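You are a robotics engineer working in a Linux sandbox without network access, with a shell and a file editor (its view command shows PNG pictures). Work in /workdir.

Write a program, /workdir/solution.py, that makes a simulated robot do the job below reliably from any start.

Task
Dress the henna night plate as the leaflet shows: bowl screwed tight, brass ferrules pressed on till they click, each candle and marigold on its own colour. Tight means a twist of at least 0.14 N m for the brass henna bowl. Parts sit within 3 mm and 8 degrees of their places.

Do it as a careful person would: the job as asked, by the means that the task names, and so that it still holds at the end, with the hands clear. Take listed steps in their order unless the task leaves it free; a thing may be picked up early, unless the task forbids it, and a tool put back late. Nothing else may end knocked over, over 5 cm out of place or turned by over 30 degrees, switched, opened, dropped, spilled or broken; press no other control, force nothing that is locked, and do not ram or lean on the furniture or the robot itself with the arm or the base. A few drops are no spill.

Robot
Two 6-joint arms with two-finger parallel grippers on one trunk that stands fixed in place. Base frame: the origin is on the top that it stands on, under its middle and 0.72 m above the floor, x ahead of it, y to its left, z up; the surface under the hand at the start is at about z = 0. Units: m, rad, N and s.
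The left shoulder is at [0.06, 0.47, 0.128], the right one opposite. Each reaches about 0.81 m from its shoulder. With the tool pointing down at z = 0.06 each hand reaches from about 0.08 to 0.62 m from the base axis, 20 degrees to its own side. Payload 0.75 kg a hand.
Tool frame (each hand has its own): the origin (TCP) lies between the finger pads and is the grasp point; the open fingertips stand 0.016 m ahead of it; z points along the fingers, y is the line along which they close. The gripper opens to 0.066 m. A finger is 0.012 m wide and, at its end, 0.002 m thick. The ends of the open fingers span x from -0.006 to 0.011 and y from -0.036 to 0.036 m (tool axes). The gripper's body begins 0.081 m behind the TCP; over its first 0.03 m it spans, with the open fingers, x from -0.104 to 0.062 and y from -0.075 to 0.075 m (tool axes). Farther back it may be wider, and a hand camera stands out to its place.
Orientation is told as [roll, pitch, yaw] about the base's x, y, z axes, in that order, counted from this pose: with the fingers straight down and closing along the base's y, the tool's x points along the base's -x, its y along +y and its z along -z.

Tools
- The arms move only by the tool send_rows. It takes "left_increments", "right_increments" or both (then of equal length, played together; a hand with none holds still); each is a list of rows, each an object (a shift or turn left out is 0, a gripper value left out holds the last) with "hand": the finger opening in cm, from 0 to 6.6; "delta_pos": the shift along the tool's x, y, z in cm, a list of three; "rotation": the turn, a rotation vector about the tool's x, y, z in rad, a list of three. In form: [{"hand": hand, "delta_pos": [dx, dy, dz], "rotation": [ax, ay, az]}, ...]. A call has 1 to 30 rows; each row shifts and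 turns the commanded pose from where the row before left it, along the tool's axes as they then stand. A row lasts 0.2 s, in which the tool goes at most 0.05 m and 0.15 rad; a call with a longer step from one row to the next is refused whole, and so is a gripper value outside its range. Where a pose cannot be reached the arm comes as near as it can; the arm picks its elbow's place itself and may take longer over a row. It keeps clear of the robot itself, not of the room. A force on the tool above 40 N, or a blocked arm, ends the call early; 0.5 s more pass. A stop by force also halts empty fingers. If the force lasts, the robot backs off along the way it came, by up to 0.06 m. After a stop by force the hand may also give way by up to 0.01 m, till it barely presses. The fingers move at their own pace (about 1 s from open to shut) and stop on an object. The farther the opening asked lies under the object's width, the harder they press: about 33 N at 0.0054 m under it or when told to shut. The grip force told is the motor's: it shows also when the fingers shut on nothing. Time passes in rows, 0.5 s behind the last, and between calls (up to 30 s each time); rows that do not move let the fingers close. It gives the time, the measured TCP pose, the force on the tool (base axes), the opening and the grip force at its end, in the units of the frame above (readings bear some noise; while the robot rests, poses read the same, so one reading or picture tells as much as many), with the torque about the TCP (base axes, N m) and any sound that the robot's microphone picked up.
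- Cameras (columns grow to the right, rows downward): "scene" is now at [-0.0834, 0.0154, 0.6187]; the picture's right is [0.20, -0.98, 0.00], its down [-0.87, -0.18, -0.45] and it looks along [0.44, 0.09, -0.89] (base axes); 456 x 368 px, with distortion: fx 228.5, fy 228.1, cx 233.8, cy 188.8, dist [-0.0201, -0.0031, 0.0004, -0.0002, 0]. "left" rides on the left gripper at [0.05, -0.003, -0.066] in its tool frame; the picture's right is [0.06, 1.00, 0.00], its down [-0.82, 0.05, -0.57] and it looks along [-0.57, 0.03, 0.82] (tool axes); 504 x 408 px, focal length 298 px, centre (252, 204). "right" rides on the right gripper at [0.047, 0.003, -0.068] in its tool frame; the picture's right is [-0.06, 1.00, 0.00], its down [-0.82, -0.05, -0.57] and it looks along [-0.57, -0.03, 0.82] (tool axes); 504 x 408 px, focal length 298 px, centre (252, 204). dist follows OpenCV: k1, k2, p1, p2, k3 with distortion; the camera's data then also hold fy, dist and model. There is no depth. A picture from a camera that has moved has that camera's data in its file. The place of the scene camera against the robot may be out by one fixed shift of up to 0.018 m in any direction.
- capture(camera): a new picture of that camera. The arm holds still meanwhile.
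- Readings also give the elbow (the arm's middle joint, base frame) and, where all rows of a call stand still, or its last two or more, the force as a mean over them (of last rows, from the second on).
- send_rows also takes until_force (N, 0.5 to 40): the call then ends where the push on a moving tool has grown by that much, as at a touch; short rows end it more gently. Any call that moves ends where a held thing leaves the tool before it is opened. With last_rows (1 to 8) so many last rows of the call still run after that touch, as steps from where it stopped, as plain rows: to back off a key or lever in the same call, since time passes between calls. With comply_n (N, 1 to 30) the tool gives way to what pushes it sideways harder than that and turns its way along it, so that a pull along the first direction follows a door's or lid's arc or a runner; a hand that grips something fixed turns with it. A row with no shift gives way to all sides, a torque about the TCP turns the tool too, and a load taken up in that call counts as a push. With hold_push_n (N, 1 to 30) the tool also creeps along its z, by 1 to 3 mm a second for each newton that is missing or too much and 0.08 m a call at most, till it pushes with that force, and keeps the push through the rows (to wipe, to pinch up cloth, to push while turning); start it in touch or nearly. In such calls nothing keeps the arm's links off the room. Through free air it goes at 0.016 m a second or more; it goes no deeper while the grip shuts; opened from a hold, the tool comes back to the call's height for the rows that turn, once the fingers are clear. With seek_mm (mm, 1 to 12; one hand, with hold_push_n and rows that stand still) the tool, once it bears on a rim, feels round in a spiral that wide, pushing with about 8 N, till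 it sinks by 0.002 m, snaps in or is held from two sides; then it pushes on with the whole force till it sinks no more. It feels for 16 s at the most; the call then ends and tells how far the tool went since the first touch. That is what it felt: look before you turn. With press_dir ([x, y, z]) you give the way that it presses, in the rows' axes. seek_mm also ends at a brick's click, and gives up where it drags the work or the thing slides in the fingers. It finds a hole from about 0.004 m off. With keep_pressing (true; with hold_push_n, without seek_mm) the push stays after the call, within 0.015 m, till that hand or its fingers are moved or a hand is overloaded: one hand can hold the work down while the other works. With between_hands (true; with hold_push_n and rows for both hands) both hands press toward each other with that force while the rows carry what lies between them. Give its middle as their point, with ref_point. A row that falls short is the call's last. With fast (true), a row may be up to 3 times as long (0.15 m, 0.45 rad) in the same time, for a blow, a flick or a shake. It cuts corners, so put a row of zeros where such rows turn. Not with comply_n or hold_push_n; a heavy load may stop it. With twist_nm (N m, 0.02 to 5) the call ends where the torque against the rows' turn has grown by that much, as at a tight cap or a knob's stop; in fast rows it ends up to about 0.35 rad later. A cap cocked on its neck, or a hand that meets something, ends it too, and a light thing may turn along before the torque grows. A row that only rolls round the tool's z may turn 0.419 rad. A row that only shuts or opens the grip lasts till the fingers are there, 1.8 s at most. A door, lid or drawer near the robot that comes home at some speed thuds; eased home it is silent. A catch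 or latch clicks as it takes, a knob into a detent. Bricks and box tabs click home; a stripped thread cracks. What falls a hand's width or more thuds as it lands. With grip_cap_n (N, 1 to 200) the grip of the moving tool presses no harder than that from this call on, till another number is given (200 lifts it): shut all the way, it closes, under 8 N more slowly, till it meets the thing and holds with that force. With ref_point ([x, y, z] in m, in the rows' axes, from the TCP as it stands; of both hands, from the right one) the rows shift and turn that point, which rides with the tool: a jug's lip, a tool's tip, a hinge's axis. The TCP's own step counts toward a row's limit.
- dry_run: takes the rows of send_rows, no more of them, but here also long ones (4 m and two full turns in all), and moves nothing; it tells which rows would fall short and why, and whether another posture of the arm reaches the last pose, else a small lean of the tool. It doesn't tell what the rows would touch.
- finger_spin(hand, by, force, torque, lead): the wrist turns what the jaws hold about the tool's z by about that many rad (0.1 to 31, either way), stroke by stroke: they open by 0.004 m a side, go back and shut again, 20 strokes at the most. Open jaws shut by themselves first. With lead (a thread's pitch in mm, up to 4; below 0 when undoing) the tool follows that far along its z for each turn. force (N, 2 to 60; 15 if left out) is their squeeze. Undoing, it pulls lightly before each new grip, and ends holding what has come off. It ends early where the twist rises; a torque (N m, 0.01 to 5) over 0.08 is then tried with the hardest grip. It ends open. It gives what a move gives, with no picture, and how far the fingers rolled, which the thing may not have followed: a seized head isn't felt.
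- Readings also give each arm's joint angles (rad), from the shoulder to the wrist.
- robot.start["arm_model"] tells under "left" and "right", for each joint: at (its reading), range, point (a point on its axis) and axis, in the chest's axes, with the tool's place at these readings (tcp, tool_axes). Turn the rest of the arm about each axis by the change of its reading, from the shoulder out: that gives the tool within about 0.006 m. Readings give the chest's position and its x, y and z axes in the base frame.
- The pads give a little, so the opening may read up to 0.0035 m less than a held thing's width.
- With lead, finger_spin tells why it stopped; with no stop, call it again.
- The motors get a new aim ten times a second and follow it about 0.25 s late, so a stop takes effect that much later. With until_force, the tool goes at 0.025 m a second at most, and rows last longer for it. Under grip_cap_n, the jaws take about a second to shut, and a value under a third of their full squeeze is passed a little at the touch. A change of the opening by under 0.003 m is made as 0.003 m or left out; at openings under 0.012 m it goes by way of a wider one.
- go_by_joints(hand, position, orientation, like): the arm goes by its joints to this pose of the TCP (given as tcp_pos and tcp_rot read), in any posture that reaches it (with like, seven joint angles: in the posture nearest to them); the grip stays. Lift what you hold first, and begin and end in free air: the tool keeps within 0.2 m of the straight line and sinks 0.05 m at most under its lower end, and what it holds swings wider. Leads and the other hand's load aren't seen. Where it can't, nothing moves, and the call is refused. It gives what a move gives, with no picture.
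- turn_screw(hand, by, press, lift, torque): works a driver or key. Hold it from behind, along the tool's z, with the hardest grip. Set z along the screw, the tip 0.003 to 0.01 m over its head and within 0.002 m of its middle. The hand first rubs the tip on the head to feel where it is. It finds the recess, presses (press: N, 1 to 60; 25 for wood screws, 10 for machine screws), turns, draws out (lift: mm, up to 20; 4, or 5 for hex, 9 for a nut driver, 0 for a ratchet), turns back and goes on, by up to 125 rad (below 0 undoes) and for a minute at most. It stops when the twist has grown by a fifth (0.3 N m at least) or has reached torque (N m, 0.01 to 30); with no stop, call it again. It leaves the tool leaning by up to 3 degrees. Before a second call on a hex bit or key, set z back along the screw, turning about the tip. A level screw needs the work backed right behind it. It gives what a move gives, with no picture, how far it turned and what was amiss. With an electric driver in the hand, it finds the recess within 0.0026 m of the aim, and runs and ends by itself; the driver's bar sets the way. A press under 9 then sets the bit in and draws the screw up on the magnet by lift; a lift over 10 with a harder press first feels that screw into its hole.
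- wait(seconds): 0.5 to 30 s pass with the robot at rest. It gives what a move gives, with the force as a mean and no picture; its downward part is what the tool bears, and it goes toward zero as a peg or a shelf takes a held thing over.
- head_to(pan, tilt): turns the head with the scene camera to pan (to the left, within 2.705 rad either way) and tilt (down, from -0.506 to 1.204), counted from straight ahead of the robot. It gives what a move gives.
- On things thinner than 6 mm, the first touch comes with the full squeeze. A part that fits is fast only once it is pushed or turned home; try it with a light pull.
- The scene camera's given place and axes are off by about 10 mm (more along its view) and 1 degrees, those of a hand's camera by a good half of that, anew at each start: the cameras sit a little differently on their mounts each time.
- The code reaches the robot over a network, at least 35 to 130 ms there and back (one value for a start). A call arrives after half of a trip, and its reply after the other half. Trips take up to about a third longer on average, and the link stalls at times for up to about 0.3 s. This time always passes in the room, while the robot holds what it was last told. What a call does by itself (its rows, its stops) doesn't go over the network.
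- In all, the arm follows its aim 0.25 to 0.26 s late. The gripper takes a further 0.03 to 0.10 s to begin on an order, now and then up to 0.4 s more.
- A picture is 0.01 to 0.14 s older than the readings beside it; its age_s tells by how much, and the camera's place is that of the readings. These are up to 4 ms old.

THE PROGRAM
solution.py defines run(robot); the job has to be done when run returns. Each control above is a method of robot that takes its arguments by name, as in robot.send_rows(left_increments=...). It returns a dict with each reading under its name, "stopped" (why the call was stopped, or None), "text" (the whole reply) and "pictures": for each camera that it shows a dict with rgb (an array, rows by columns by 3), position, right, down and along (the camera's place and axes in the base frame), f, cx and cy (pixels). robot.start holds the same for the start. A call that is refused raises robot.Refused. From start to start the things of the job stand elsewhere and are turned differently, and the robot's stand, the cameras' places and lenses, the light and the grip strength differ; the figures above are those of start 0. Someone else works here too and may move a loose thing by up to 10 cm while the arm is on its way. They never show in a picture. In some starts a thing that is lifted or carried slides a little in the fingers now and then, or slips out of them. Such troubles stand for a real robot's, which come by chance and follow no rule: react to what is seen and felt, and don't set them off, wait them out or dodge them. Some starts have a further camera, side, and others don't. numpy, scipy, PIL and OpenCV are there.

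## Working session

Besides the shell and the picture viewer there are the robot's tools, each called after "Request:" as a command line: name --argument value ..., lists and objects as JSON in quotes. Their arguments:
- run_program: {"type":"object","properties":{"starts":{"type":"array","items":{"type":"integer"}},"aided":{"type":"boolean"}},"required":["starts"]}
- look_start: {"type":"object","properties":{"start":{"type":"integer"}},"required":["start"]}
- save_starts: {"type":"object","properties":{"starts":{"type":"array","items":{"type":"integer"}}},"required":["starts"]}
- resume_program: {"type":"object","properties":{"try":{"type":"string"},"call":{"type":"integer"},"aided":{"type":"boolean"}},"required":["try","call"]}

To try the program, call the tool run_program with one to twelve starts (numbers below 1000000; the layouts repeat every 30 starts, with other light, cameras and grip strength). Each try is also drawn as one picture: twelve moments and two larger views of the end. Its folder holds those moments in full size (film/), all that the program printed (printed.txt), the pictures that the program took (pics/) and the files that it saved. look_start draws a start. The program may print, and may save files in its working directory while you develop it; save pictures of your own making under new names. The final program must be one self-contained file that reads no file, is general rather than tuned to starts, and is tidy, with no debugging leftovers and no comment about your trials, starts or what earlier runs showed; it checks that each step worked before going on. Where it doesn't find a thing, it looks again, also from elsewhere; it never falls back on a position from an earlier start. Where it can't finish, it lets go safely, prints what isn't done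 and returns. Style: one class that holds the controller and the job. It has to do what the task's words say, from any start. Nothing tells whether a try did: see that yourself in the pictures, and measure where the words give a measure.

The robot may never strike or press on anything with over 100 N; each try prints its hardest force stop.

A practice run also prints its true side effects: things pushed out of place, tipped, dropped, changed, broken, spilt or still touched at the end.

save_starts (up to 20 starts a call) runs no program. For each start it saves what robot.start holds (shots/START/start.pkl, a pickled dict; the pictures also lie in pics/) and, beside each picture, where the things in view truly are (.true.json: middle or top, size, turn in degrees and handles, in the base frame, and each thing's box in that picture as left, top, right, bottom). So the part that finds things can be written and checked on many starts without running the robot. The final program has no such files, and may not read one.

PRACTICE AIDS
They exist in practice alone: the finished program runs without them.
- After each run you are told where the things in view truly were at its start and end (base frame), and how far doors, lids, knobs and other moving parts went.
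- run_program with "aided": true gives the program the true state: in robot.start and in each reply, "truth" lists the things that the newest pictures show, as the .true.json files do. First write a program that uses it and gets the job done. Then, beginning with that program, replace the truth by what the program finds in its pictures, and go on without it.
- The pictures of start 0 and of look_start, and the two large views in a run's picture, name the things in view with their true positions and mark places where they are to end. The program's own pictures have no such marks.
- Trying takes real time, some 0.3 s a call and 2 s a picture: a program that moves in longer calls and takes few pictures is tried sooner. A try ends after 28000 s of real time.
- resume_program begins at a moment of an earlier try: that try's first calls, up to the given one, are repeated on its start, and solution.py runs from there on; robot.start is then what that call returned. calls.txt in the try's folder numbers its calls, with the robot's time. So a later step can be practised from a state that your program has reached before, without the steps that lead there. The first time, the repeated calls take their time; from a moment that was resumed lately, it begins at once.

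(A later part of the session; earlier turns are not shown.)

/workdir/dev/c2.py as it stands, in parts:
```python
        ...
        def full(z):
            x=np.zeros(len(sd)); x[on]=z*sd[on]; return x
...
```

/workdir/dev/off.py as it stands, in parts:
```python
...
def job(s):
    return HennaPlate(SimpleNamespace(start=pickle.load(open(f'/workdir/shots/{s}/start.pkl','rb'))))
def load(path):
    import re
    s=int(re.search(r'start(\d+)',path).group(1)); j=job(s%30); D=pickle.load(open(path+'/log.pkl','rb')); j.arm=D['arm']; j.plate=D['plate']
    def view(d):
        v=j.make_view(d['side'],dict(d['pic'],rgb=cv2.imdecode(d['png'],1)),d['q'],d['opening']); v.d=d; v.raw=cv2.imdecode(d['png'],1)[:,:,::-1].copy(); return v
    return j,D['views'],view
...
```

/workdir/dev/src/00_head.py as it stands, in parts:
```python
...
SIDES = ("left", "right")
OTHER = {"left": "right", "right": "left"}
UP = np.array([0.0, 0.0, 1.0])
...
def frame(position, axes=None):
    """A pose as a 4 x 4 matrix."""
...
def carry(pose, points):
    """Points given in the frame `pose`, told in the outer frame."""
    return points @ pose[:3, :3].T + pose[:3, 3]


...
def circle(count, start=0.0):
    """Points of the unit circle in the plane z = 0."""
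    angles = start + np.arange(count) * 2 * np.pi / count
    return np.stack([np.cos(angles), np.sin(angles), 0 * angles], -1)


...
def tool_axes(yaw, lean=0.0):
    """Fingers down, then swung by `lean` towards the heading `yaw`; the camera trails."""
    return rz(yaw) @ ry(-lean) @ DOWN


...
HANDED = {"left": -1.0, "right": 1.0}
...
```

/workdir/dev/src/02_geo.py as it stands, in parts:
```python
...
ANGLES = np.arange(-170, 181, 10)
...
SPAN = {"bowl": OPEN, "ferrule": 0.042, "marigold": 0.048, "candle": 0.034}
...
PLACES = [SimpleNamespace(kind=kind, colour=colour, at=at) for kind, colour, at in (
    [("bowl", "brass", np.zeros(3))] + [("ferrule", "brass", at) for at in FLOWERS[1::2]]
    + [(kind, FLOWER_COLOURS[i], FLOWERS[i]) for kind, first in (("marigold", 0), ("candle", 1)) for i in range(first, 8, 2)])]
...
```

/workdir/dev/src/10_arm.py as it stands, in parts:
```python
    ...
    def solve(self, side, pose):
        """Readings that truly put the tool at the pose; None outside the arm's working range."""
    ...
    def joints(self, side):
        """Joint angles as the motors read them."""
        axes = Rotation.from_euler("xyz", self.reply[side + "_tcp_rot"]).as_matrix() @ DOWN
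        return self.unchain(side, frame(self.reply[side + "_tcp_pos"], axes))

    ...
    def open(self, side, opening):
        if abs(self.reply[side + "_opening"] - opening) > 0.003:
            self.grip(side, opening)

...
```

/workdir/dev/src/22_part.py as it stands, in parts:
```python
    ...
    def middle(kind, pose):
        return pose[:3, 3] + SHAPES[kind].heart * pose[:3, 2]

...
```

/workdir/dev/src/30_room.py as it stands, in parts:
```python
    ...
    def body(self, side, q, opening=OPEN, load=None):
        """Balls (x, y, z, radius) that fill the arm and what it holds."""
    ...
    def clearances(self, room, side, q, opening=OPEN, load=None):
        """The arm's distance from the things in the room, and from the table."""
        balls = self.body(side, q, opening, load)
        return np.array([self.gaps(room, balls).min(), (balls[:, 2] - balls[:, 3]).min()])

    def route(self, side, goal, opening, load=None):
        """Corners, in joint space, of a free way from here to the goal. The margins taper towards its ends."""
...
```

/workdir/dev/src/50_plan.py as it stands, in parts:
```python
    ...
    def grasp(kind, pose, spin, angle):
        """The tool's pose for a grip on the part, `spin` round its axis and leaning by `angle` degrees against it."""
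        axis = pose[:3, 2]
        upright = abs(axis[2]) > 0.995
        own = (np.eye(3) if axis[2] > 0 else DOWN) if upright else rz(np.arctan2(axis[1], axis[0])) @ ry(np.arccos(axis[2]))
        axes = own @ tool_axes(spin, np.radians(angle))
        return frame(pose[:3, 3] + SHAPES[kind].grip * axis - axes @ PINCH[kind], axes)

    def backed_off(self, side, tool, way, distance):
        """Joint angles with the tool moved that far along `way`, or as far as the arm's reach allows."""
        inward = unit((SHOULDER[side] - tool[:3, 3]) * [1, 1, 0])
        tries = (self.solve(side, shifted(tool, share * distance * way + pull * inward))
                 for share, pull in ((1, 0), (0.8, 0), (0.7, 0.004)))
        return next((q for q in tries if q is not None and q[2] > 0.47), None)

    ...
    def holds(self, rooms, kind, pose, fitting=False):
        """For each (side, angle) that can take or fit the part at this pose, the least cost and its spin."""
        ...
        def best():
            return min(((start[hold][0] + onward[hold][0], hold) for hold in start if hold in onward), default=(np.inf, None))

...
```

```bash
cd /workdir && cat dev/src/60_handle.py dev/src/70_fit.py dev/src/80_job.py
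```

```text
    # ------------------------------------------------------------------ picking up and putting down

    def refit(self, view, part, pose, prior):
        """The better of a near and a wide search for the part's edges about this pose."""
        return max((self.fit_part([view], part, pose, prior, reaches) for reaches in ((3, 2, 1.5), (14, 8, 4, 2, 1.5))),
                   key=lambda found: found[1])

    def see_standing(self, view, part, shift=0.003, lean=0.04):
        """Correct the pose of a part that has stayed about where it was; raises Trouble if it isn't there."""
        old, middle = part.pose, self.middle(part.kind, part.pose)
        pose, quality = self.refit(view, part, old, lambda p: np.r_[(self.middle(part.kind, p) - middle) / shift,
                                                                   (p[:3, 2] - old[:3, 2]) / lean])
        area, right = self.match(view, part, pose)
        self.say("standing", part.kind, np.round(1000 * (self.middle(part.kind, pose) - middle), 1), pose[:3, 2], "q %.2f col %.2f low %.4f" % (quality, right / (area + 1), self.lowest(part.kind, pose)))
        if quality < HELD[part.kind]:
            raise Trouble(f"the {part.kind} isn't where it was")
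        part.pose = pose

    def see_held(self, side, slack=1):
        """Measure how the part sits in the fingers; returns the picture. The pads leave it free only in their plane."""
        part, view = self.arm[side].held, self.look(side)
        old, point = part.in_hand, SHAPES[part.kind].grip * UP

        def prior(pose):
            new = inverse(view.tool) @ pose
            return np.r_[(carry(new, point) - carry(old, point)) / [0.003, 0.0003 * slack, 0.003],
                         (new[:3, 2] - old[:3, 2]) / [0.1, 0.01 * slack, 0.1]]

        part.pose, quality = self.refit(view, part, view.tool @ old, prior)
        part.in_hand = inverse(view.tool) @ part.pose
        self.say("held", part.kind, np.round(1000 * carry(part.in_hand, point), 1), np.round(part.in_hand[:3, 2], 3), "q %.2f" % quality, "op", view.opening)
        if quality < HELD[part.kind] or view.opening < WIDTH[part.kind][0]:
            raise Trouble(f"the {part.kind} isn't properly in the hand")
        return view

    def back_off(self, side, way, distance):
        q = self.backed_off(side, self.tool(side), way, distance)
        if q is None:
            raise NoWay("the arm can't back off")
        self.slide(side, self.tool(side, q), 0.012)

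    def pick(self, part, move):
        """Grip a part as planned and lift it."""
        side, kind = move.side, part.kind
        self.park(OTHER[side])
        tool = self.grasp(kind, part.pose, move.spin, move.angle)
        in_hand = inverse(tool) @ part.pose
        self.open(side, SPAN[kind])
        self.travel(side, self.backed_off(side, tool, -tool[:3, 2], 0.045))
        self.see_standing(self.look(side), part)
        tool = self.tool_for(in_hand, part.pose, tool)
        tool = shifted(tool, carry(part.pose, SHAPES[kind].grip * UP) - carry(tool, np.array(PINCH[kind])))
        self.slide(side, tool, 0.012)
        self.settle(side, tool, tries=2)
        self.state(side, "at")
        opening = self.grip(side, 0.0, SQUEEZE[kind])
        self.state(side, "shut")
        if not WIDTH[kind][0] < opening < WIDTH[kind][1]:
            raise Trouble(f"the fingers missed the {kind}")
        part.in_hand = inverse(self.tool(side)) @ part.pose
        part.in_hand[1, 3] -= carry(part.in_hand, SHAPES[kind].grip * UP)[1]
        self.arm[side].held = part
        self.back_off(side, UP, 0.04 if kind == "candle" else 0.02)
        self.see_held(side, 4)

    @staticmethod
    def tool_for(in_hand, pose, like):
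        """The tool's pose, turned as little as may be from `like`, that gives a held part this foot and axis."""
        axes = like[:3, :3]
        for _ in range(3):
            axes = turn(np.cross(axes @ in_hand[:3, 2], pose[:3, 2])) @ axes
        return frame(pose[:3, 3] - axes @ in_hand[:3, 3], axes)

    def bring_over(self, side, pose, height, fitting=False):
        """Carry the held part to that height over a pose, with the hand turned the handiest way."""
        part, room = self.arm[side].held, self.room(side, alone=True)
        tools = [pose @ frame(0, rz(spin)) @ inverse(part.in_hand) for spin in np.arange(72) * np.pi / 36]
        costs = [(self.fitting_cost if fitting else self.grasp_cost)(room, side, part.kind, tool) for tool in tools]
        goals = [(cost, self.backed_off(side, tool, UP, height)) for cost, tool in zip(costs, tools) if cost is not None]
        goals = [(cost + 0.02 * np.abs(q - self.joints(side)).sum(), q) for cost, q in goals if q is not None]
        if not goals:
            raise NoWay(f"the {part.kind} can't be put there in this grip")
        self.travel(side, min(goals, key=lambda goal: goal[0])[1])

    def lower(self, side, pose, pace=0.01, **options):
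        """Move the held part straight to a pose; returns the tool's goal."""
        tool = self.tool_for(self.arm[side].held.in_hand, pose, self.tool(side))
        self.slide(side, tool, pace, **options)
        return tool

    def let_go(self, side):
        """Open the fingers and draw them back."""
        part = self.arm[side].held
        part.pose = self.tool(side) @ part.in_hand
        self.open(side, SPAN[part.kind])
        self.arm[side].held = None
        self.back_off(side, -self.tool(side)[:3, 2], 0.045)

    def set_down(self, side, pose):
        """Put the held part on the table."""
        part = self.arm[side].held
        self.bring_over(side, pose, 0.025)
        self.see_held(side)
        self.lower(side, shifted(pose, 0.005 * UP))
        self.state(side, "near")
        self.lower(side, shifted(pose, -0.003 * UP), 0.004, touching=True)
        self.state(side, "down")
        self.let_go(side)

    # ------------------------------------------------------------------ fitting a part

    def seat(self, place, height=0.0):
        return self.plate @ frame(place.at + height * UP)

    def off_seat(self, pose, place):
        """Where a part's foot is against its place, in the plate's axes."""
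        return carry(inverse(self.plate), pose[:3, 3]) - place.at

    def track_plate(self, view):
        """Take the plate's pose from a picture; what is fitted goes along. Returns how far it has moved, None if not seen."""
        plate = self.see_plate(view)
        if plate is None:
            self.say("no plate", getattr(view, "dots", None))
            return None
        moved = np.linalg.norm(carry(plate, FLOWERS) - carry(self.plate, FLOWERS), axis=1).max()
        self.say("plate", np.round(1000 * (plate[:3, 3] - self.plate[:3, 3]), 1), "moved %.1f" % (1000 * moved), view.dots)
        for part in self.parts:
            if part.place is not None:
                part.pose = plate @ inverse(self.plate) @ part.pose
        self.plate = plate
        return moved

    def find_plate(self, side):
        """Look for the plate from higher up."""
        for distance in (0.28, 0.36):
            for q in self.viewpoints(side, self.plate[:3, 3], distance)[:6:2]:
                if any(self.track_plate(view) is not None for view in self.visit(side, [q])):
                    return
        raise Trouble("the plate is nowhere to be seen")

    def hover(self, side, place):
        """Carry the held part over its place, and make sure that the plate is still there."""
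        for _ in range(3):
            self.bring_over(side, self.seat(place, BOTTOM[place.kind] + 0.003), ENTRY[place.kind] - BOTTOM[place.kind] + 0.015, True)
            moved = self.track_plate(self.see_held(side))
            if moved is not None and moved < 0.008:
                return
            if moved is None:
                self.find_plate(side)
        raise Trouble("the plate doesn't show under the hand")

    def sink(self, side, place, height):
        """Lower the held part to that height in short steps; False if something holds it up on the way."""
        in_hand = self.arm[side].held.in_hand
        now = self.off_seat(self.tool(side) @ in_hand, place)[2]
        for aim in np.linspace(now, height, int((now - height) / 0.0035) + 2)[1:]:
            self.nudge(side, shifted(self.tool(side), (aim - now) * UP), touching=True)
            now = self.off_seat(self.tool(side) @ in_hand, place)[2]
            self.rel(side, place, "z%.1f" % (1000 * aim))
            if now - aim > 0.0028:
                return False
        return True

    def insert(self, side, place):
        """Lower the held part into or onto its place. Where it bears on the rim, it is lifted and tried a little aside."""
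        part, entry = self.arm[side].held, ENTRY[place.kind]
        self.hover(side, place)
        for tap in TAPS:
            across = unit(self.tool(side)[:3, 1] * [1, 1, 0])
            aside = tap[0] * np.cross(across, UP) + tap[1] * across
            for height, within, tries in ((0.007, 0.001, 2), (0.0025, 0.0005, 5)):
                goal = shifted(self.seat(place, entry + height), aside)
                self.settle(side, self.tool_for(part.in_hand, goal, self.tool(side)), within, tries)
                self.rel(side, place, "over")
                if height > 0.005:
                    self.track_plate(self.see_held(side))
            if self.sink(side, place, entry - 0.005):
                self.sink(side, place, BOTTOM[place.kind] - 0.0005)
            self.track_plate(self.see_held(side))
            self.rel(side, place, "sunk")
            off = self.off_seat(part.pose, place)
            if off[2] < (entry + BOTTOM[place.kind]) / 2 and np.hypot(*off[:2]) < 0.004:
                return
            self.nudge(side, shifted(self.tool(side), (entry + 0.007 - off[2]) * UP))
        raise Trouble(f"the {place.kind} doesn't go into its place")

    def bear_down(self, side, force, until=lambda: False):
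        """Push straight down on what the tool stands on, harder by steps, till the force reads that much or `until` holds.

        Each joint is commanded ahead by what it gives under the push, so that the tool doesn't skid.
        """
        q, command = self.joints(side), self.arm[side].command.copy()
        command[1:3] = (q - SAG * self.weight_torques(side, q))[1:3]
        command[1] += STICK[1] + STICK_PER_LOAD[1] * self.weight_torques(side, q)[1]
        for push in np.arange(5, 1.6 * force + 6, 3.5):
            if self.jump(side, command + push * self.give(side, q)):
                break
            self.state(side, "bear %.0f" % push)
            if self.reply[side + "_force"][2] > force or until():
                break

    def twist(self, side):
        """The torque with which the tool turns clockwise, as the motor tells it."""
        return -np.dot(self.call("wait", seconds=0.5)[side + "_moment"], self.tool(side)[:3, 2])

    def grip_bowl(self, side, bowl):
        """Wind the open hand back, centre it on the bowl, grip, and press the plate onto the table."""
        self.open(side, OPEN)
        self.roll(side, -STROKE - HANDED[side] * self.joints(side)[5], 0.4)
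        view = self.look(side)
        self.track_plate(view)
        self.see_standing(view, bowl)
        off = self.off_seat(bowl.pose, PLACES[0])
        self.say("bowl", np.round(1000 * off, 1), "yaw %.1f" % np.degrees(np.arctan2(self.plate[1, 0], self.plate[0, 0])))
        if np.hypot(*off[:2]) > 0.004 or off[2] > 0.008:
            raise Trouble("the bowl isn't on its stud")
        self.settle(side, self.tool_for(frame(0.05 * UP, DOWN), self.seat(PLACES[0]), self.tool(side)), 0.0006)
        self.state(side, "centred")
        if self.grip(side, 0.0) < WIDTH["bowl"][0]:
            raise Trouble("the fingers missed the bowl")
        self.bear_down(side, 11)

    def screw(self, side, bowl):
        """Screw the bowl down stroke by stroke, and tighten it in small steps where the twist rises."""
        self.arm[side].held = None
        for _ in range(10):
            self.grip_bowl(side, bowl)
            stopped = self.roll(side, STROKE - HANDED[side] * self.joints(side)[5], 0.08, twist_nm=0.12)
            self.state(side, "stroke")
            if not stopped:
                continue
            self.bear_down(side, 14)
            for _ in range(14):
                twist = self.twist(side)
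                self.state(side, "twist %.2f" % twist)
                if twist > TIGHT:
                    self.open(side, OPEN)
                    self.back_off(side, UP, 0.04)
                    return
                self.roll(side, 0.015, 0.08)
        raise Trouble("the bowl doesn't come tight")

    def press(self, side, place):
        """Press a ferrule home with the shut fingertips in its mouth; True if it clicks."""
        clicks, room, options = self.clicks, self.room(side), []
        tips = frame([0.0037, 0, 0.016], DOWN)
        for spin in np.arange(24) * np.pi / 12:
            q = self.solve(side, self.seat(place, 0.055) @ frame(0, rz(spin)) @ inverse(tips))
            if q is not None and self.clearances(room, side, q, 0.0)[0] > 0.005:
                options.append((self.blindness(side, q) + 0.05 * np.abs(q - self.joints(side)).sum(), q))
        if not options:
            raise NoWay("the hand can't get over the ferrule")
        self.travel(side, min(options, key=lambda option: option[0])[1])
        self.track_plate(self.look(side))
        self.grip(side, 0.0)
        self.settle(side, self.tool_for(tips, self.seat(place, 0.04), self.tool(side)))
        for height in (0.031, 0.026, 0.023):
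            self.nudge(side, self.tool_for(tips, self.seat(place, height), self.tool(side)), touching=True)
            self.state(side, "tips")
        self.bear_down(side, 35, lambda: self.clicks > clicks)
        self.nudge(side, self.tool_for(tips, self.seat(place, 0.04), self.tool(side)), touching=True)
        self.back_off(side, UP, 0.02)
        self.track_plate(self.look(side))
        return self.clicks > clicks

    def seated(self, view, part, place):
        """Whether the picture shows the part upright and down in its place."""
        self.track_plate(view)
        part.pose = self.seat(place, BOTTOM[part.kind])
        self.see_standing(view, part)
        off = self.off_seat(part.pose, place) - BOTTOM[part.kind] * UP
        self.say("seated", part.kind, np.round(1000 * off, 1), np.round(np.degrees(part.pose[:2, 2]), 1), self.true(part.kind, part.pose[:3, 3] + 0.02 * UP))
        return np.hypot(*off[:2]) < 0.006 and off[2] < 0.004 and part.pose[2, 2] > 0.985

    def fit_in(self, side, place):
        """Fit the held part in its place."""
        part, clicks = self.arm[side].held, self.clicks
        self.insert(side, place)
        part.place = place
        if part.kind == "bowl":
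            self.screw(side, part)
            return
        self.let_go(side)
        if part.kind == "ferrule":
            if self.clicks == clicks and not any(self.press(self.nearer(part.pose[:3, 3]), place) for _ in range(2)):
                raise Trouble("the ferrule doesn't click")
        elif not self.seated(self.look(side), part, place):
            raise Trouble(f"the {part.kind} doesn't sit in its place")
        part.pose = self.seat(place, BOTTOM[part.kind])

    # ------------------------------------------------------------------ the job

    def put_away(self, side):
        """Put the held part on a free spot of the table, standing if the grip allows it."""
        part = self.arm[side].held
        spots = self.free_spots(self.room(side, alone=True), self.tool(side)[:3, 3] * [1, 1, 0], 8)
        for tilt, headings in ((0, 1), (LYING[part.kind], 8), (180, 1)):
            for pose in (self.resting(part.kind, at, np.radians(tilt), h * np.pi / 4) for at in spots for h in range(headings)):
                try:
                    return self.set_down(side, pose)
                except NoWay:
                    continue
        raise NoWay(f"the {part.kind} can't be put down")

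    def recover(self):
        """After a mishap, leave both hands empty and off the table."""
        for side in SIDES:
            part = self.arm[side].held
            if part is not None and self.grip(side, 0.0, SQUEEZE[part.kind]) < 0.004:
                at = self.tool(side)[:3, 3]
                part.pose, self.arm[side].held = self.resting(part.kind, at * [1, 1, 0]), None
            elif part is not None:
                self.back_off(side, UP, 0.03)
                self.put_away(side)
            elif self.reply[side + "_grasp_force"] > 2:
                self.open(side, min(self.reply[side + "_opening"] + 0.016, OPEN))
            if self.tool(side)[2, 3] < 0.1:
                self.back_off(side, -self.tool(side)[:3, 2], 0.045)

    def loose_on_plate(self):
        return [part for part in self.parts if part.place is None and part.pose is not None
                and np.linalg.norm((self.middle(part.kind, part.pose) - self.plate[:3, 3])[:2]) < PLATE_RADIUS]

    def open_places(self):
        return [place for place in PLACES if not any(part.place is place for part in self.parts)]

    def advance(self):
        """Move one part: to its place, to a better grip, or off the plate if it lies in the way."""
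        places = self.open_places()
        due = [part for part in self.parts if part.place is None and part.kind == places[0].kind]
        strays = self.loose_on_plate()
        part = strays[0] if strays else min(due, key=lambda part: (part.pose is None, part is not self.last, part.misses))
        self.last = part
        self.locate(part)
        move = self.plan(part, [place for place in places if (place.kind, place.colour) == (part.kind, part.colour)])
        self.say("plan", part.kind, part.colour, move.side, move.angle, round(move.spin, 2), round(move.cost, 2), None if move.stop is None else (move.stop[:3, 3], move.stop[:3, 2]))
        self.pick(part, move)
        if move.stop is not None:
            self.set_down(move.side, move.stop)
        elif part.kind != places[0].kind or len(strays) > 1:
            self.put_away(move.side)
        else:
            try:
                self.fit_in(move.side, move.place)
            except Trouble:
                part.place = None
                raise
            self.checkpoint("fitted " + part.kind)

    def dress(self):
        """Fill the places in the leaflet's order, starting a part afresh after a mishap."""
        mishaps = 0
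        for _ in range(70):
            if not self.open_places():
                return
            try:
                self.advance()
            except Trouble as trouble:
                print("Trying again:", trouble)
                self.say("TROUBLE", trouble)
                self.checkpoint("trouble")
                mishaps += 1
                if mishaps > self.patience:
                    raise
                self.last.misses += 1
                self.last = None
                self.recover()
```

View /workdir/start0/pics/000_scene.png

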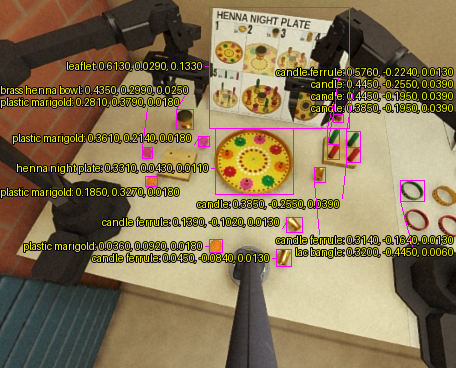

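```bash
cd /workdir && cat dev/sv.py dev/t8.py dev/mock.py; ls runs/027_start0 | head -50; ls shots | head -40; df -h /workdir | tail -1; du -sh runs
```

```text
# sv.py run n1 n2 ... : show logged views (with held / nearest part overlay)
exec(open('/workdir/dev/off.py').read())
j,V,view=load('/workdir/runs/'+sys.argv[1]); a=sys.argv[2:]; ims=[]
sc=float(a.pop(0)[1:]) if a and a[0][0]=='s' else 0.75
if len(a)==1 and '-' in a[0]: lo,hi=map(int,a[0].split('-')); a=[d['n'] for d in V if lo<=d['n']<=hi]
for n in a:
    k=[i for i,d in enumerate(V) if d['n']==int(n)][0]; d=V[k]; v=view(d); im=v.raw.copy()
    todo=[(kind,pose,(255,255,0)) for kind,c,pose in d.get('parts',[]) if not(d['held'] and d['held'][0]==kind and np.linalg.norm(pose[:3,3]-v.tool[:3,3])<0.3)]
    if d['held']: todo.append((d['held'][0],v.tool@d['held'][2],(0,255,0)))
    for kind,pose,col in todo:
        if (pose[:3,3]-v.pose[:3,3])@v.pose[:3,2]>0.04:
            try: pts=j.outline(v,kind,pose)[0]
            except Exception: continue
            for p in j.project(v,carry(pose,pts)).round().astype(int):
                if 0<=p[0]<504 and 0<=p[1]<408: im[p[1],p[0]]=col
    im=im[::-1,::-1].copy(); cv2.putText(im,f"{n} {d['side'][0]} {d['tag']}",(4,400),0,0.6,(0,0,255),2); ims.append(im)
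sheet(ims,min(len(ims),int(1600/504/sc)),scale=sc)
# planner on all 30 layouts (truth from the shots; random headings)
exec(open('/workdir/dev/off.py').read())
K={'brass henna bowl':'bowl','candle ferrule':'ferrule','plastic marigold':'marigold','candle':'candle'}
def layout(n,rng):
    j=job(n); T={}
    for f in glob.glob(f'/workdir/shots/{n}/pics/*.true.json'):
        for t in json.load(open(f))['things']: T[t['name'],tuple(t['centre'])]=t
    T=list(T.values()); j.boxes={}
    for t in T:
        c=np.array(t['centre'])
        if t['name']=='henna night plate': j.plate=frame([c[0],c[1],0.004],rz(np.radians(t['yaw'])))
        if t['name']=='leaflet' and c[1]>-0.4:
            R=rz(np.radians(t['yaw']+90)); j.leaflet=frame(np.r_[c[:2],0]-0.0965*R[:,0],R@ry(0.49)); j.boxes['leaflet']=(j.leaflet@frame([0.1,0,0.1525]),np.array([0.104,0.214,0.156]))
    C=[t['centre'] for t in T if t['name']=='candle']
    if j.plate is None or len(C)<4: return None
    b=np.r_[np.mean(C,0)[:2],0]; j.blocks=[b,np.array([0.265,b[1]+0.5,0])]
    for i,b in enumerate(j.blocks): j.boxes[i]=(frame(b),np.array([0.053,0.053,0.02]))
    for t in T:
        if t['name'] in K:
            k=K[t['name']]; at=np.r_[t['centre'][:2],0]; at[2]=j.floor(k,at)
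            j.parts.append(SimpleNamespace(kind=k,colour='x',pose=j.resting(k,at,np.radians(t['tilt']),rng.uniform(0,6.28)),place=None))
    return j
if __name__=='__main__':
  rng=np.random.default_rng(1)
  for n in map(int,sys.argv[1:]):
    j=layout(n,rng)
    if j is None: continue
    out=[]; t0=time.time()
    for kind,places in (('bowl',[None]),('ferrule',[1,3,5,7]),('marigold',[0,2,4,6]),('candle',[1,3,5,7])):
        for part,pl in zip([p for p in j.parts if p.kind==kind],places):
            seat=j.plate@frame((np.zeros(3) if pl is None else FLOWERS[pl])+{'candle':0.016,'marigold':0.008}.get(kind,0)*UP); s=''
            for k in range(5):
                try: m=j.plan(part,seat)
                except Trouble as e: s+='FAIL'+str(part.pose[:2,3].round(2)); break
                s+='%s%d'%(m.side[0],m.angle)+('' if k else '(%.1f)'%m.cost)
                if m.stop is None: break
                part.pose=m.stop; s+='^' if m.stop[2,2]>0.9 else '_'
            part.pose=seat; out.append(kind[0].upper()+':'+s)
    print(n,' '.join(out),'%.0fs'%(time.time()-t0),flush=True)
# kinematic mock for crash tests (no pictures)
exec(open('/workdir/dev/off.py').read())
class Mock:
    def __init__(s,n):
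        s.start=pickle.load(open(f'/workdir/shots/{n}/start.pkl','rb')); s.r=dict(s.start); s.r['stopped']=None; s.n=0;s.rows=0
    def pose(s,side): return frame(s.r[side+'_tcp_pos'],Rotation.from_euler('xyz',s.r[side+'_tcp_rot']).as_matrix()@DOWN)
    def set(s,side,T): s.r[side+'_tcp_pos']=T[:3,3].tolist(); s.r[side+'_tcp_rot']=Rotation.from_matrix(T[:3,:3]@DOWN).as_euler('xyz').tolist()
    def go_by_joints(s,hand,position,orientation,like): s.r[hand+'_tcp_pos']=position; s.r[hand+'_tcp_rot']=orientation; return dict(s.r)
    def send_rows(s,**k):
        s.n+=1
        for side in SIDES:
            for row in k.get(side+'_increments',[]):
                s.rows+=1
                s.set(side,nudged(s.pose(side),np.r_[np.array(row.get('delta_pos',[0,0,0]))/100,row.get('rotation',[0,0,0])]))
                if 'hand' in row: s.r[side+'_opening']=row['hand']/100
        return dict(s.r)
    def capture(s,camera): return s.start
calls.txt
ck206.pkl
ck211.pkl
ck280.pkl
ck379.pkl
ck453.pkl
ck459.pkl
ck466.pkl
ck561.pkl
ck635.pkl
ck690.pkl
ck721.pkl
ck75.pkl
dbg.txt
film
film.png
log.pkl
pics
printed.txt
solution.py
0
1
10
11
12
13
14
15
16
17
18
19
2
20
21
22
23
24
25
26
27
28
29
3
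4
5
6
7
8
9
/dev/vda        252G  2.9G   79G   4% /
1.4G	runs
```

```bash
cd /workdir && cat dev/off.py dev/e10.py; cat runs/027_start0/printed.txt; grep -h "bear\|heard" runs/027_start*/dbg.txt | grep -B1 "heard" | grep bear | awk '{print $3,$4,$0}' | sed 's/.*bear \([0-9]*\).* F \(\[[^]]*\]\).*/\1 \2/' | head -30
```

```text
# offline helper: load the class without a robot
import glob,pickle,time,json,sys
exec(''.join(open(f).read() for f in sorted(glob.glob('/workdir/dev/src/[0-8]*.py'))))
np.set_printoptions(precision=4, suppress=True, linewidth=170)
def job(s):
    return HennaPlate(SimpleNamespace(start=pickle.load(open(f'/workdir/shots/{s}/start.pkl','rb'))))
def load(path):
    import re
    s=int(re.search(r'start(\d+)',path).group(1)); j=job(s%30); D=pickle.load(open(path+'/log.pkl','rb')); j.arm=D['arm']; j.plate=D['plate']
    def view(d):
        v=j.make_view(d['side'],dict(d['pic'],rgb=cv2.imdecode(d['png'],1)),d['q'],d['opening']); v.d=d; v.raw=cv2.imdecode(d['png'],1)[:,:,::-1].copy(); return v
    return j,D['views'],view
def sheet(ims,cols,out='/workdir/dev/a.png',scale=1):
    ims=[cv2.resize(i,None,fx=scale,fy=scale,interpolation=cv2.INTER_AREA if scale<1 else cv2.INTER_CUBIC) for i in ims]
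    while len(ims)%cols: ims.append(ims[0]*0)
    cv2.imwrite(out,np.vstack([np.hstack(ims[i:i+cols]) for i in range(0,len(ims),cols)]))
def ortho(j,v,origin,a,b,ra,rb,cell,grid=0.01,gamma=0.6):
    """picture resampled on the plane origin+u*a+w*b ; u to the right, w up"""
    us=np.arange(ra[0],ra[1],cell); ws=np.arange(rb[1],rb[0],-cell)
    P=origin+us[None,:,None]*a+ws[:,None,None]*b
    im=cv2.remap(v.raw,j.project(v,P).astype(np.float32),None,cv2.INTER_CUBIC); im=np.clip((im/255.)**gamma*255,0,255).astype(np.uint8); o=im.copy()
    if grid:
        for u in np.arange(np.ceil(ra[0]/grid),ra[1]/grid)*grid:
            x=int(round((u-ra[0])/cell)); cv2.line(o,(x,0),(x,len(ws)),(255,0,0) if abs(u)>1e-9 else (0,0,255),1); cv2.putText(im,'%d'%round(u*1000),(x+1,10),0,0.3,(0,0,0)); cv2.putText(o,'%d'%round(u*1000),(x+1,10),0,0.3,(0,0,0))
        for w in np.arange(np.ceil(rb[0]/grid),rb[1]/grid)*grid:
            y=int(round((rb[1]-w)/cell)); cv2.line(o,(0,y),(len(us),y),(255,0,0) if abs(w)>1e-9 else (0,0,255),1); cv2.putText(im,'%d'%round(w*1000),(0,y-1),0,0.3,(0,0,0)); cv2.putText(o,'%d'%round(w*1000),(0,y-1),0,0.3,(0,0,0))
    return cv2.addWeighted(im,0.7,o,0.3,0)
def overlay(j,v,part,pose,size=70,scale=2,edges=True):
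    c=j.project(v,j.middle(part.kind,pose)); M=np.array([[scale,0,-scale*(c[0]-size)],[0,scale,-scale*(c[1]-size)]],float)
    im=cv2.warpAffine(v.raw,M,(2*size*scale,2*size*scale),flags=cv2.INTER_CUBIC)
    f=cv2.warpAffine(v.free.astype(np.uint8),M,im.shape[:2]); im[f==0,0]=120
    pts,n=j.outline(v,part.kind,pose)
    for p in j.project(v,carry(pose,pts)): cv2.circle(im,tuple(int(round(x)) for x in M@np.r_[p,1]),1,(255,255,0),-1)
    if edges:
        pts,n,px,w=j.part_edges(v,part,pose,2)
        for p,ww in zip(px,w): cv2.circle(im,tuple(int(round(x)) for x in M@np.r_[p,1]),1,(0,0,255) if ww>0.5 else (255,0,255),-1)
    return im
def rub(j,s,place,centre,push=4):
    part=j.arm[s].held; entry=ENTRY[part.kind]; like=j.tool(s)
    top=j.off_seat(j.tool(s)@part.in_hand,place)[2]
    for k in range(18):
        a=np.sqrt(k)*4.1; r=0.00075*np.sqrt(k)
        goal=j.tool_for(part.in_hand,j.plate@frame(place.at+centre+r*rz(a)[:,0]+(top-0.0005)*UP),like)
        q=j.solve(s,goal); now=j.joints(s); rising=q>now; rising[1]=True
        j.jump(s,q+j.lead(s,q,rising)+push*j.give(s,q)); j.rel(s,place,'rub%d'%k)
        if j.off_seat(j.tool(s)@part.in_hand,place)[2]<top-0.0015: return k
@guarded
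def run(j):
    s='left'; part=j.arm[s].held; place=min([p for p in PLACES if p.kind=='ferrule'],key=lambda p:np.linalg.norm(j.seat(p)[:3,3]-j.tool(s)[:3,3])); entry=ENTRY['ferrule']
    for mode in ('rub','seek'):
      for off in [(0,0),(1.5,0),(0,1.5),(-1.5,0),(0,-1.5),(2,2)]:
        off=np.r_[off,0]/1000
        for h,w,n in ((0.007,0.001,2),(0.0025,0.0008,2)):
            j.settle(s,j.tool_for(part.in_hand,j.plate@frame(place.at+off+(entry+h)*UP),j.tool(s)),w,n)
            if h>0.005: j.track_plate(j.see_held(s))
        j.rel(s,place,'over')
        if mode=='rub':
            j.nudge(s,j.tool_for(part.in_hand,j.plate@frame(place.at+off+(entry-0.0005)*UP),j.tool(s)),True); j.rel(s,place,'touch')
            k=rub(j,s,place,off)
        else:
            d=(j.tool(s)[:3,:3].T@-UP).tolist()
            j.call('send_rows',left_increments=[{}]*3,hold_push_n=6,seek_mm=3,press_dir=d); k=j.reply['stopped']; j.rel(s,place,'seek'); j.arm[s].command=j.joints(s)
        j.track_plate(j.see_held(s)); j.rel(s,place,'RESULT %s %s %s'%(mode,off*1000,k))
        z=j.off_seat(part.pose,place)[2]
        j.nudge(s,shifted(j.tool(s),(entry+0.004-z)*UP),True)
Trying again: no grip gets the ferrule to its place
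Trying again: stopped in row 15 (left hand): the held thing left the tool; the commanded pose is now the measured one
Trying again: the brass ferrule is nowhere to be seen
Trying again: no free way for the arm
Trying again: no grip gets the ferrule to its place
Trying again: the hand can't get over the ferrule
Trying again: the hand can't get over the ferrule
Trying again: the hand can't get over the ferrule
Trying again: the hand can't get over the ferrule
EXC (self.nearer(part.pose[:3, 3]), place) for _ in range(2)):
                                         ~~~~~~~~~~^^^^^^^^^^^^^^^^^^^^^^^^^^^^^^^^^^^^^^
  File "solution.py", line 1573, in press
    raise NoWay("the hand can't get over the ferrule")
<run_path>.NoWay: the hand can't get over the ferrule

22 [-1.3, 0.0, 20.2]
26 [0.5, -2.8, 20.7]
19 [-2.0, -4.6, 16.3]
26 [-2.1, 3.6, 19.8]
19 [-0.9, 2.7, 16.3]
16 [-2.3, 2.7, 14.9]
22 [-4.8, 5.7, 17.8]
26 [-0.6, -1.8, 19.2]
19 [-2.4, -4.5, 15.9]
```

```bash
cd /workdir && cat >> dev/off.py <<'EOF'
def ck(path):
    import re
    s=int(re.search(r'start(\d+)',path).group(1)); j=job(s%30); j.__dict__.update(pickle.load(open('/workdir/runs/'+path+'.pkl','rb')))
    j.say=j.state=j.rel=lambda *a,**k:None
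    for p in j.parts:
        if p.place is not None: p.place=[x for x in PLACES if x.kind==p.kind and np.allclose(x.at,p.place.at,atol=0.004)][0]
    return j
def topview(j,extra=(),out='/workdir/dev/a.png',S=900):
    im=np.full((int(0.85*S),int(1.3*S),3),255,np.uint8); P=lambda p:(int((0.68-p[1])*S),int((0.75-p[0])*S))
    room=j.room('left',alone=True)
    for x,y,r,w,t in room.rings: cv2.circle(im,P((x,y)),int((r+w)*S),(0,160,160),1)
    for pose,half in j.boxes.values():
        c=carry(pose,np.array([[a,b,c] for a in(-1,1) for b in(-1,1) for c in(-1,1)])*half); cv2.polylines(im,[cv2.convexHull(np.array([P(p) for p in c]))],True,(100,100,100))
    for b in room.balls: cv2.circle(im,P(b),int(b[3]*S),(0,0,200),1)
    for balls,col in extra:
        for b in balls: cv2.circle(im,P(b),int(b[3]*S),col,1)
    cv2.imwrite(out,im)
EOF
cat > dev/t15.py <<'EOF'
exec(open('/workdir/dev/off.py').read())
import collections
j=ck(sys.argv[1]); part=j.last; print(part.kind,j.middle(part.kind,part.pose),part.pose[:3,2])
rooms={s:j.room(s,part,alone=True) for s in SIDES}
print(j.holds(rooms,part.kind,part.pose))
kind=part.kind
for side in SIDES:
  why=collections.Counter(); best=[]
  for angle in ANGLES:
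    for spin in np.arange(36)*np.pi/18:
        tool=j.grasp(kind,part.pose,spin,angle); lean,cant=np.arccos(-tool[2,2]),abs(tool[2,1])
        if lean>1.3 or cant>0.7: continue
        q=j.solve(side,tool)
        if q is None: why['ik']+=1; continue
        back,above=j.backed_off(side,tool,-tool[:3,2],0.045),j.backed_off(side,tool,UP,0.04)
        g=j.clearances(rooms[side],side,q,SPAN[kind])
        best.append((min(g),angle,round(spin,2),round(lean,2),round(cant,2),q.round(2),back is not None,above is not None,g))
  print(side,why)
  for b in sorted(best,key=lambda b:-b[0])[:8]: print(b[1:])
topview(j)
EOF
python3 dev/t15.py 027_start0/ck211; python3 dev/t15.py 027_start3/ck760
```

```text
ferrule [ 0.5774 -0.222   0.0139] [-0.9889  0.1481 -0.0073]
{}
left Counter({'ik': 266})
right Counter({'ik': 142})
(np.int64(-70), np.float64(2.79), np.float64(0.49), np.float64(0.34), array([0.43, 0.59, 1.5 , 0.11, 0.57, 0.52]), True, True, array([-0.001 , -0.0028]))
(np.int64(-60), np.float64(2.79), np.float64(0.63), np.float64(0.34), array([ 0.47,  0.55,  1.63, -0.19,  0.34,  0.83]), True, True, array([-0.0034, -0.003 ]))
(np.int64(70), np.float64(5.93), np.float64(0.49), np.float64(0.34), array([ 0.43,  0.58,  1.52,  0.11,  0.56, -2.61]), True, True, array([-0.0046, -0.0022]))
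(np.int64(-90), np.float64(2.62), np.float64(0.52), np.float64(0.5), array([0.29, 0.74, 1.23, 0.52, 1.  , 0.17]), True, True, array([ 0.011, -0.005]))
(np.int64(-50), np.float64(2.79), np.float64(0.77), np.float64(0.34), array([ 0.53,  0.53,  1.74, -1.06,  0.22,  1.72]), True, True, array([-0.0051, -0.003 ]))
(np.int64(-100), np.float64(2.62), np.float64(0.55), np.float64(0.5), array([0.27, 0.88, 0.98, 0.53, 1.28, 0.2 ]), True, True, array([ 0.0113, -0.0052]))
(np.int64(-110), np.float64(2.62), np.float64(0.62), np.float64(0.5), array([0.25, 1.09, 0.6 , 0.55, 1.61, 0.28]), True, True, array([ 0.0114, -0.0052]))
(np.int64(100), np.float64(5.76), np.float64(0.55), np.float64(0.5), array([ 0.27,  0.85,  1.02,  0.53,  1.26, -2.95]), True, True, array([ 0.0114, -0.0054]))
marigold [0.3641 0.178  0.0098] [-0.0012 -0.0027 -1.    ]
{('left', np.int64(140)): (np.float64(0.12186329782707618), np.float64(0.7853981633974483)), ('left', np.int64(150)): (np.float64(0.06855624715073888), np.float64(0.7853981633974483)), ('left', np.int64(170)): (np.float64(0.0076385489656928506), np.float64(0.7853981633974483)), ('left', np.int64(180)): (np.float64(2.9794766130640123e-05), np.float64(0.7853981633974483))}
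left Counter({'ik': 78})
(np.int64(140), np.float64(6.11), np.float64(0.7), np.float64(0.0), array([0.54, 0.74, 1.31, 0.46, 1.66, 0.6 ]), True, True, array([0.0039, 0.0015]))
(np.int64(140), np.float64(5.59), np.float64(0.7), np.float64(0.0), array([0.46, 0.58, 1.63, 0.67, 1.34, 0.84]), True, True, array([0.0209, 0.0015]))
(np.int64(140), np.float64(1.22), np.float64(0.7), np.float64(0.0), array([ 0.86,  0.86,  1.09, -0.21,  1.87, -0.36]), True, True, array([0.01  , 0.0015]))
(np.int64(140), np.float64(5.06), np.float64(0.7), np.float64(0.0), array([0.43, 0.41, 1.94, 0.93, 0.97, 1.03]), True, True, array([0.0089, 0.0015]))
(np.int64(140), np.float64(5.41), np.float64(0.7), np.float64(0.0), array([0.44, 0.52, 1.73, 0.75, 1.22, 0.91]), True, True, array([0.0192, 0.0015]))
(np.int64(140), np.float64(5.76), np.float64(0.7), np.float64(0.0), array([0.48, 0.64, 1.52, 0.6 , 1.45, 0.77]), True, True, array([0.02  , 0.0015]))
(np.int64(140), np.float64(3.14), np.float64(0.7), np.float64(0.0), array([ 1.03,  0.3 ,  2.15, -1.14,  0.67, -1.17]), True, True, array([0.0061, 0.0015]))
(np.int64(140), np.float64(2.44), np.float64(0.7), np.float64(0.0), array([ 1.07,  0.51,  1.76, -0.73,  1.19, -0.97]), True, True, array([0.0079, 0.0015]))
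right Counter({'ik': 487})
(np.int64(140), np.float64(1.75), np.float64(0.7), np.float64(0.0), array([1.06, 1.06, 0.71, 0.35, 0.74, 2.7 ]), True, True, array([0.0018, 0.0015]))
(np.int64(140), np.float64(2.44), np.float64(0.7), np.float64(0.0), array([ 1.22,  1.13,  0.56, -0.4 ,  0.88, -2.38]), True, True, array([0.0079, 0.0015]))
(np.int64(-120), np.float64(5.41), np.float64(1.05), np.float64(0.0), array([ 1.2 ,  0.95,  1.1 , -1.29,  0.31,  1.54]), True, True, array([0.0026, 0.0011]))
(np.int64(-130), np.float64(4.54), np.float64(0.87), np.float64(0.0), array([ 0.97,  1.15,  0.6 ,  0.81,  0.86, -1.07]), True, True, array([0.0049, 0.0005]))
(np.int64(-130), np.float64(4.71), np.float64(0.87), np.float64(0.0), array([ 1.01,  1.04,  0.82,  0.78,  0.64, -0.97]), True, True, array([0.0006, 0.0005]))
(np.int64(-130), np.float64(5.41), np.float64(0.87), np.float64(0.0), array([ 1.19,  0.98,  0.94, -0.56,  0.46,  0.81]), True, True, array([0.0047, 0.0005]))
(np.int64(-130), np.float64(5.59), np.float64(0.87), np.float64(0.0), array([ 1.24,  1.03,  0.82, -0.7 ,  0.63,  1.06]), True, True, array([0.0012, 0.0005]))
(np.int64(-140), np.float64(5.24), np.float64(0.7), np.float64(0.0), array([ 1.14,  1.05,  0.71, -0.07,  0.7 ,  0.21]), True, True, array([0.005 , 0.0002]))
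```

```bash
cd /workdir && grep -B7 "TROUBLE no free" runs/027_start0/dbg.txt runs/027_start3/dbg.txt | cut -c1-220 | sed 's/runs.027_//; s/array//g; s/  */ /g'; grep -B14 "TROUBLE the plate doesn" runs/027_start4/dbg.txt | cut -c1-200| sed 's/array//g; s/  */ /g'
```

```text
start0/dbg.txt-#450 t772 TEXT go_by_joints ['heard: snap']
start0/dbg.txt-#450 t772 bear 26 l [272.6 111.4 43.1] roll -0.89 F [-3.3, 6.2, 20.2] M [-0.21, -0.11, 0.0] op 0.0 26.0 
start0/dbg.txt-#453 t774 plate [-1. 1. 0.4] moved 1.6 15
start0/dbg.txt-#453 t774 CHECKPOINT fitted ferrule
start0/dbg.txt-#459 t793 inspect ferrule brass [ 0.0459 -0.0815 0.0119] -> [ 0.0459 -0.0819 0.0134] [ 0.9788 -0.2044 0.0144] q 0.49 ([0.045, -0.084, 0.013], 168.0, 91)
start0/dbg.txt-#459 t793 openness [-0.6 -0.55]
start0/dbg.txt-#459 t793 plan ferrule brass left -110 3.14 2.91 (([0.117 , 0.172 , 0.0138]), ([-1., 0., 0.]))
start0/dbg.txt:#459 t793 TROUBLE no free way for the arm
--
start3/dbg.txt-#745 t1173 bear 19 l [312.3 70.8 44.2] roll -2.55 F [-0.9, 2.7, 16.3] M [0.09, 0.03, 0.05] op 0.0 22.7 
start3/dbg.txt-#746 t1174 TEXT go_by_joints ['heard: snap']
start3/dbg.txt-#746 t1174 bear 22 l [313. 71.2 43. ] roll -2.55 F [0.0, -0.3, 20.6] M [0.22, 0.16, -0.02] op 0.0 22.8 
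start3/dbg.txt-#749 t1176 plate [-0.5 0.4 -0.2] moved 1.3 24
start3/dbg.txt-#749 t1176 CHECKPOINT fitted ferrule
start3/dbg.txt-#754 t1184 inspect marigold pink [0.1325 0.2122 0.0259] -> [0.1326 0.2115 0.0256] [-0.0024 -0.0007 1. ] q 0.66 ([0.129, 0.213, 0.018], -90.0, 0)
start3/dbg.txt-#754 t1184 plan marigold pink left 30 5.76 0.24 None
start3/dbg.txt:#755 t1187 TROUBLE no free way for the arm
#753 t1106 plan candle green right 30 0.0 1.4 None
#756 t1113 standing candle [-1.3 -0. 0.9] [-0.0042 0.003 1. ] q 0.67 col 0.86 low 0.0003
#758 t1115 at r [ 442. -193.4 65.7] roll 1.19 F [5.9, 6.2, -3.7] M [-0.05, 0.1, -0.09] op 0.0338 0.0 
#759 t1117 shut r [ 441.8 -193.1 67.2] roll 1.19 F [5.6, 6.1, -0.3] M [-0.13, 0.06, -0.15] op 0.0168 17.9 
#761 t1118 held candle [ 5.4 0.6 11.5] [-0.43 0.02 -0.903] q 0.46 op 0.0168
#763 t1124 held candle [ 5.7 0.5 11.3] [-0.436 0.016 -0.9 ] q 0.44 op 0.0168
#763 t1124 no plate None
#765 t1127 plate [ 0.3 -0.1 -0.2] moved 0.5 37
#767 t1129 held candle [ 5.7 0.5 11.4] [-0.436 0.015 -0.9 ] q 0.45 op 0.0168
#767 t1129 no plate None
#769 t1132 plate [ 0. -0.3 -0. ] moved 0.3 37
#771 t1134 held candle [ 5.4 0.5 11.6] [-0.443 0.016 -0.897] q 0.43 op 0.0168
#771 t1134 no plate None
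#773 t1137 plate [-0.2 0.3 0.2] moved 0.5 36
#773 t1137 TROUBLE the plate doesn't show under the hand
```

```bash
cd /workdir && cat > dev/t16.py <<'EOF'
exec(open('/workdir/dev/off.py').read())
j=ck(sys.argv[1]); part=j.last; side=sys.argv[2]; angle=float(sys.argv[3]); spin=float(sys.argv[4])
for s in SIDES: print(s,j.joints(s),j.tool(s)[:3,3],j.reply[s+'_opening'])
tool=j.grasp(part.kind,part.pose,spin,angle); goal=j.backed_off(side,tool,-tool[:3,2],0.045); print('goal',goal,j.tool(side,goal)[:3,3])
room=j.room(side); print(j.clearances(room,side,goal,SPAN[part.kind]),j.clearances(room,side,j.joints(side),SPAN[part.kind]))
o=OTHER[side]; rest=j.solve(o, frame([0.28, -HANDED[o] * 0.42, 0.24], tool_axes(0.0)))
for s,g in ((o,rest),(side,goal)):
    try: print(s,j.route(s,g,j.reply[s+'_opening']))
    except NoWay as e: print(s,e)
topview(j,[(j.body(side,j.joints(side)),(200,0,0)),(j.body(side,goal),(0,160,0)),(j.body(o,j.joints(o)),(0,0,0))],S=600)
EOF
python3 dev/t16.py 027_start3/ck755 left 30 5.76; python3 dev/t16.py 027_start0/ck459 left -110 3.14; python3 dev/sv.py 027_start4 s1 763 765; cp dev/a.png dev/b.png
```

```text
left [ 0.9771 -0.2909  2.2814  0.2991  1.1662 -1.6431] [0.1557 0.2332 0.1159] 0.0481
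right [ 0.2049 -0.4387  1.9618  0.0451  1.6168  0.2632] [ 0.2829 -0.4188  0.2397] 0.0659
goal [ 1.7344 -0.3119  2.5587 -0.6729  0.8504  1.6602] [0.1128 0.2229 0.0703]
[0.0274 0.053 ] [0.0687 0.099 ]
right [array([ 0.2049, -0.4387,  1.9618,  0.0451,  1.6168,  0.2632]), array([ 0.2048, -0.4443,  1.9649,  0.0426,  1.6262,  0.2625])]
left no free way for the arm
left [ 0.1996 -0.4431  1.9641  0.0609  1.6355  0.2269] [0.2785 0.4201 0.239 ] 0.0
right [ 2.0236  0.1258  1.9849 -0.5944  1.1256  1.8679] [-0.0027 -0.1115  0.0927] 0.0658
goal [1.4313 0.9099 0.7006 0.3732 1.6468 1.2526] [ 0.0653 -0.086   0.0616]
[0.026 0.047] [0.1197 0.2234]
right no free way for the arm
left [array([ 0.1996, -0.4431,  1.9641,  0.0609,  1.6355,  0.2269]), array([1.4313, 0.9099, 0.7006, 0.3732, 1.6468, 1.2526])]
```

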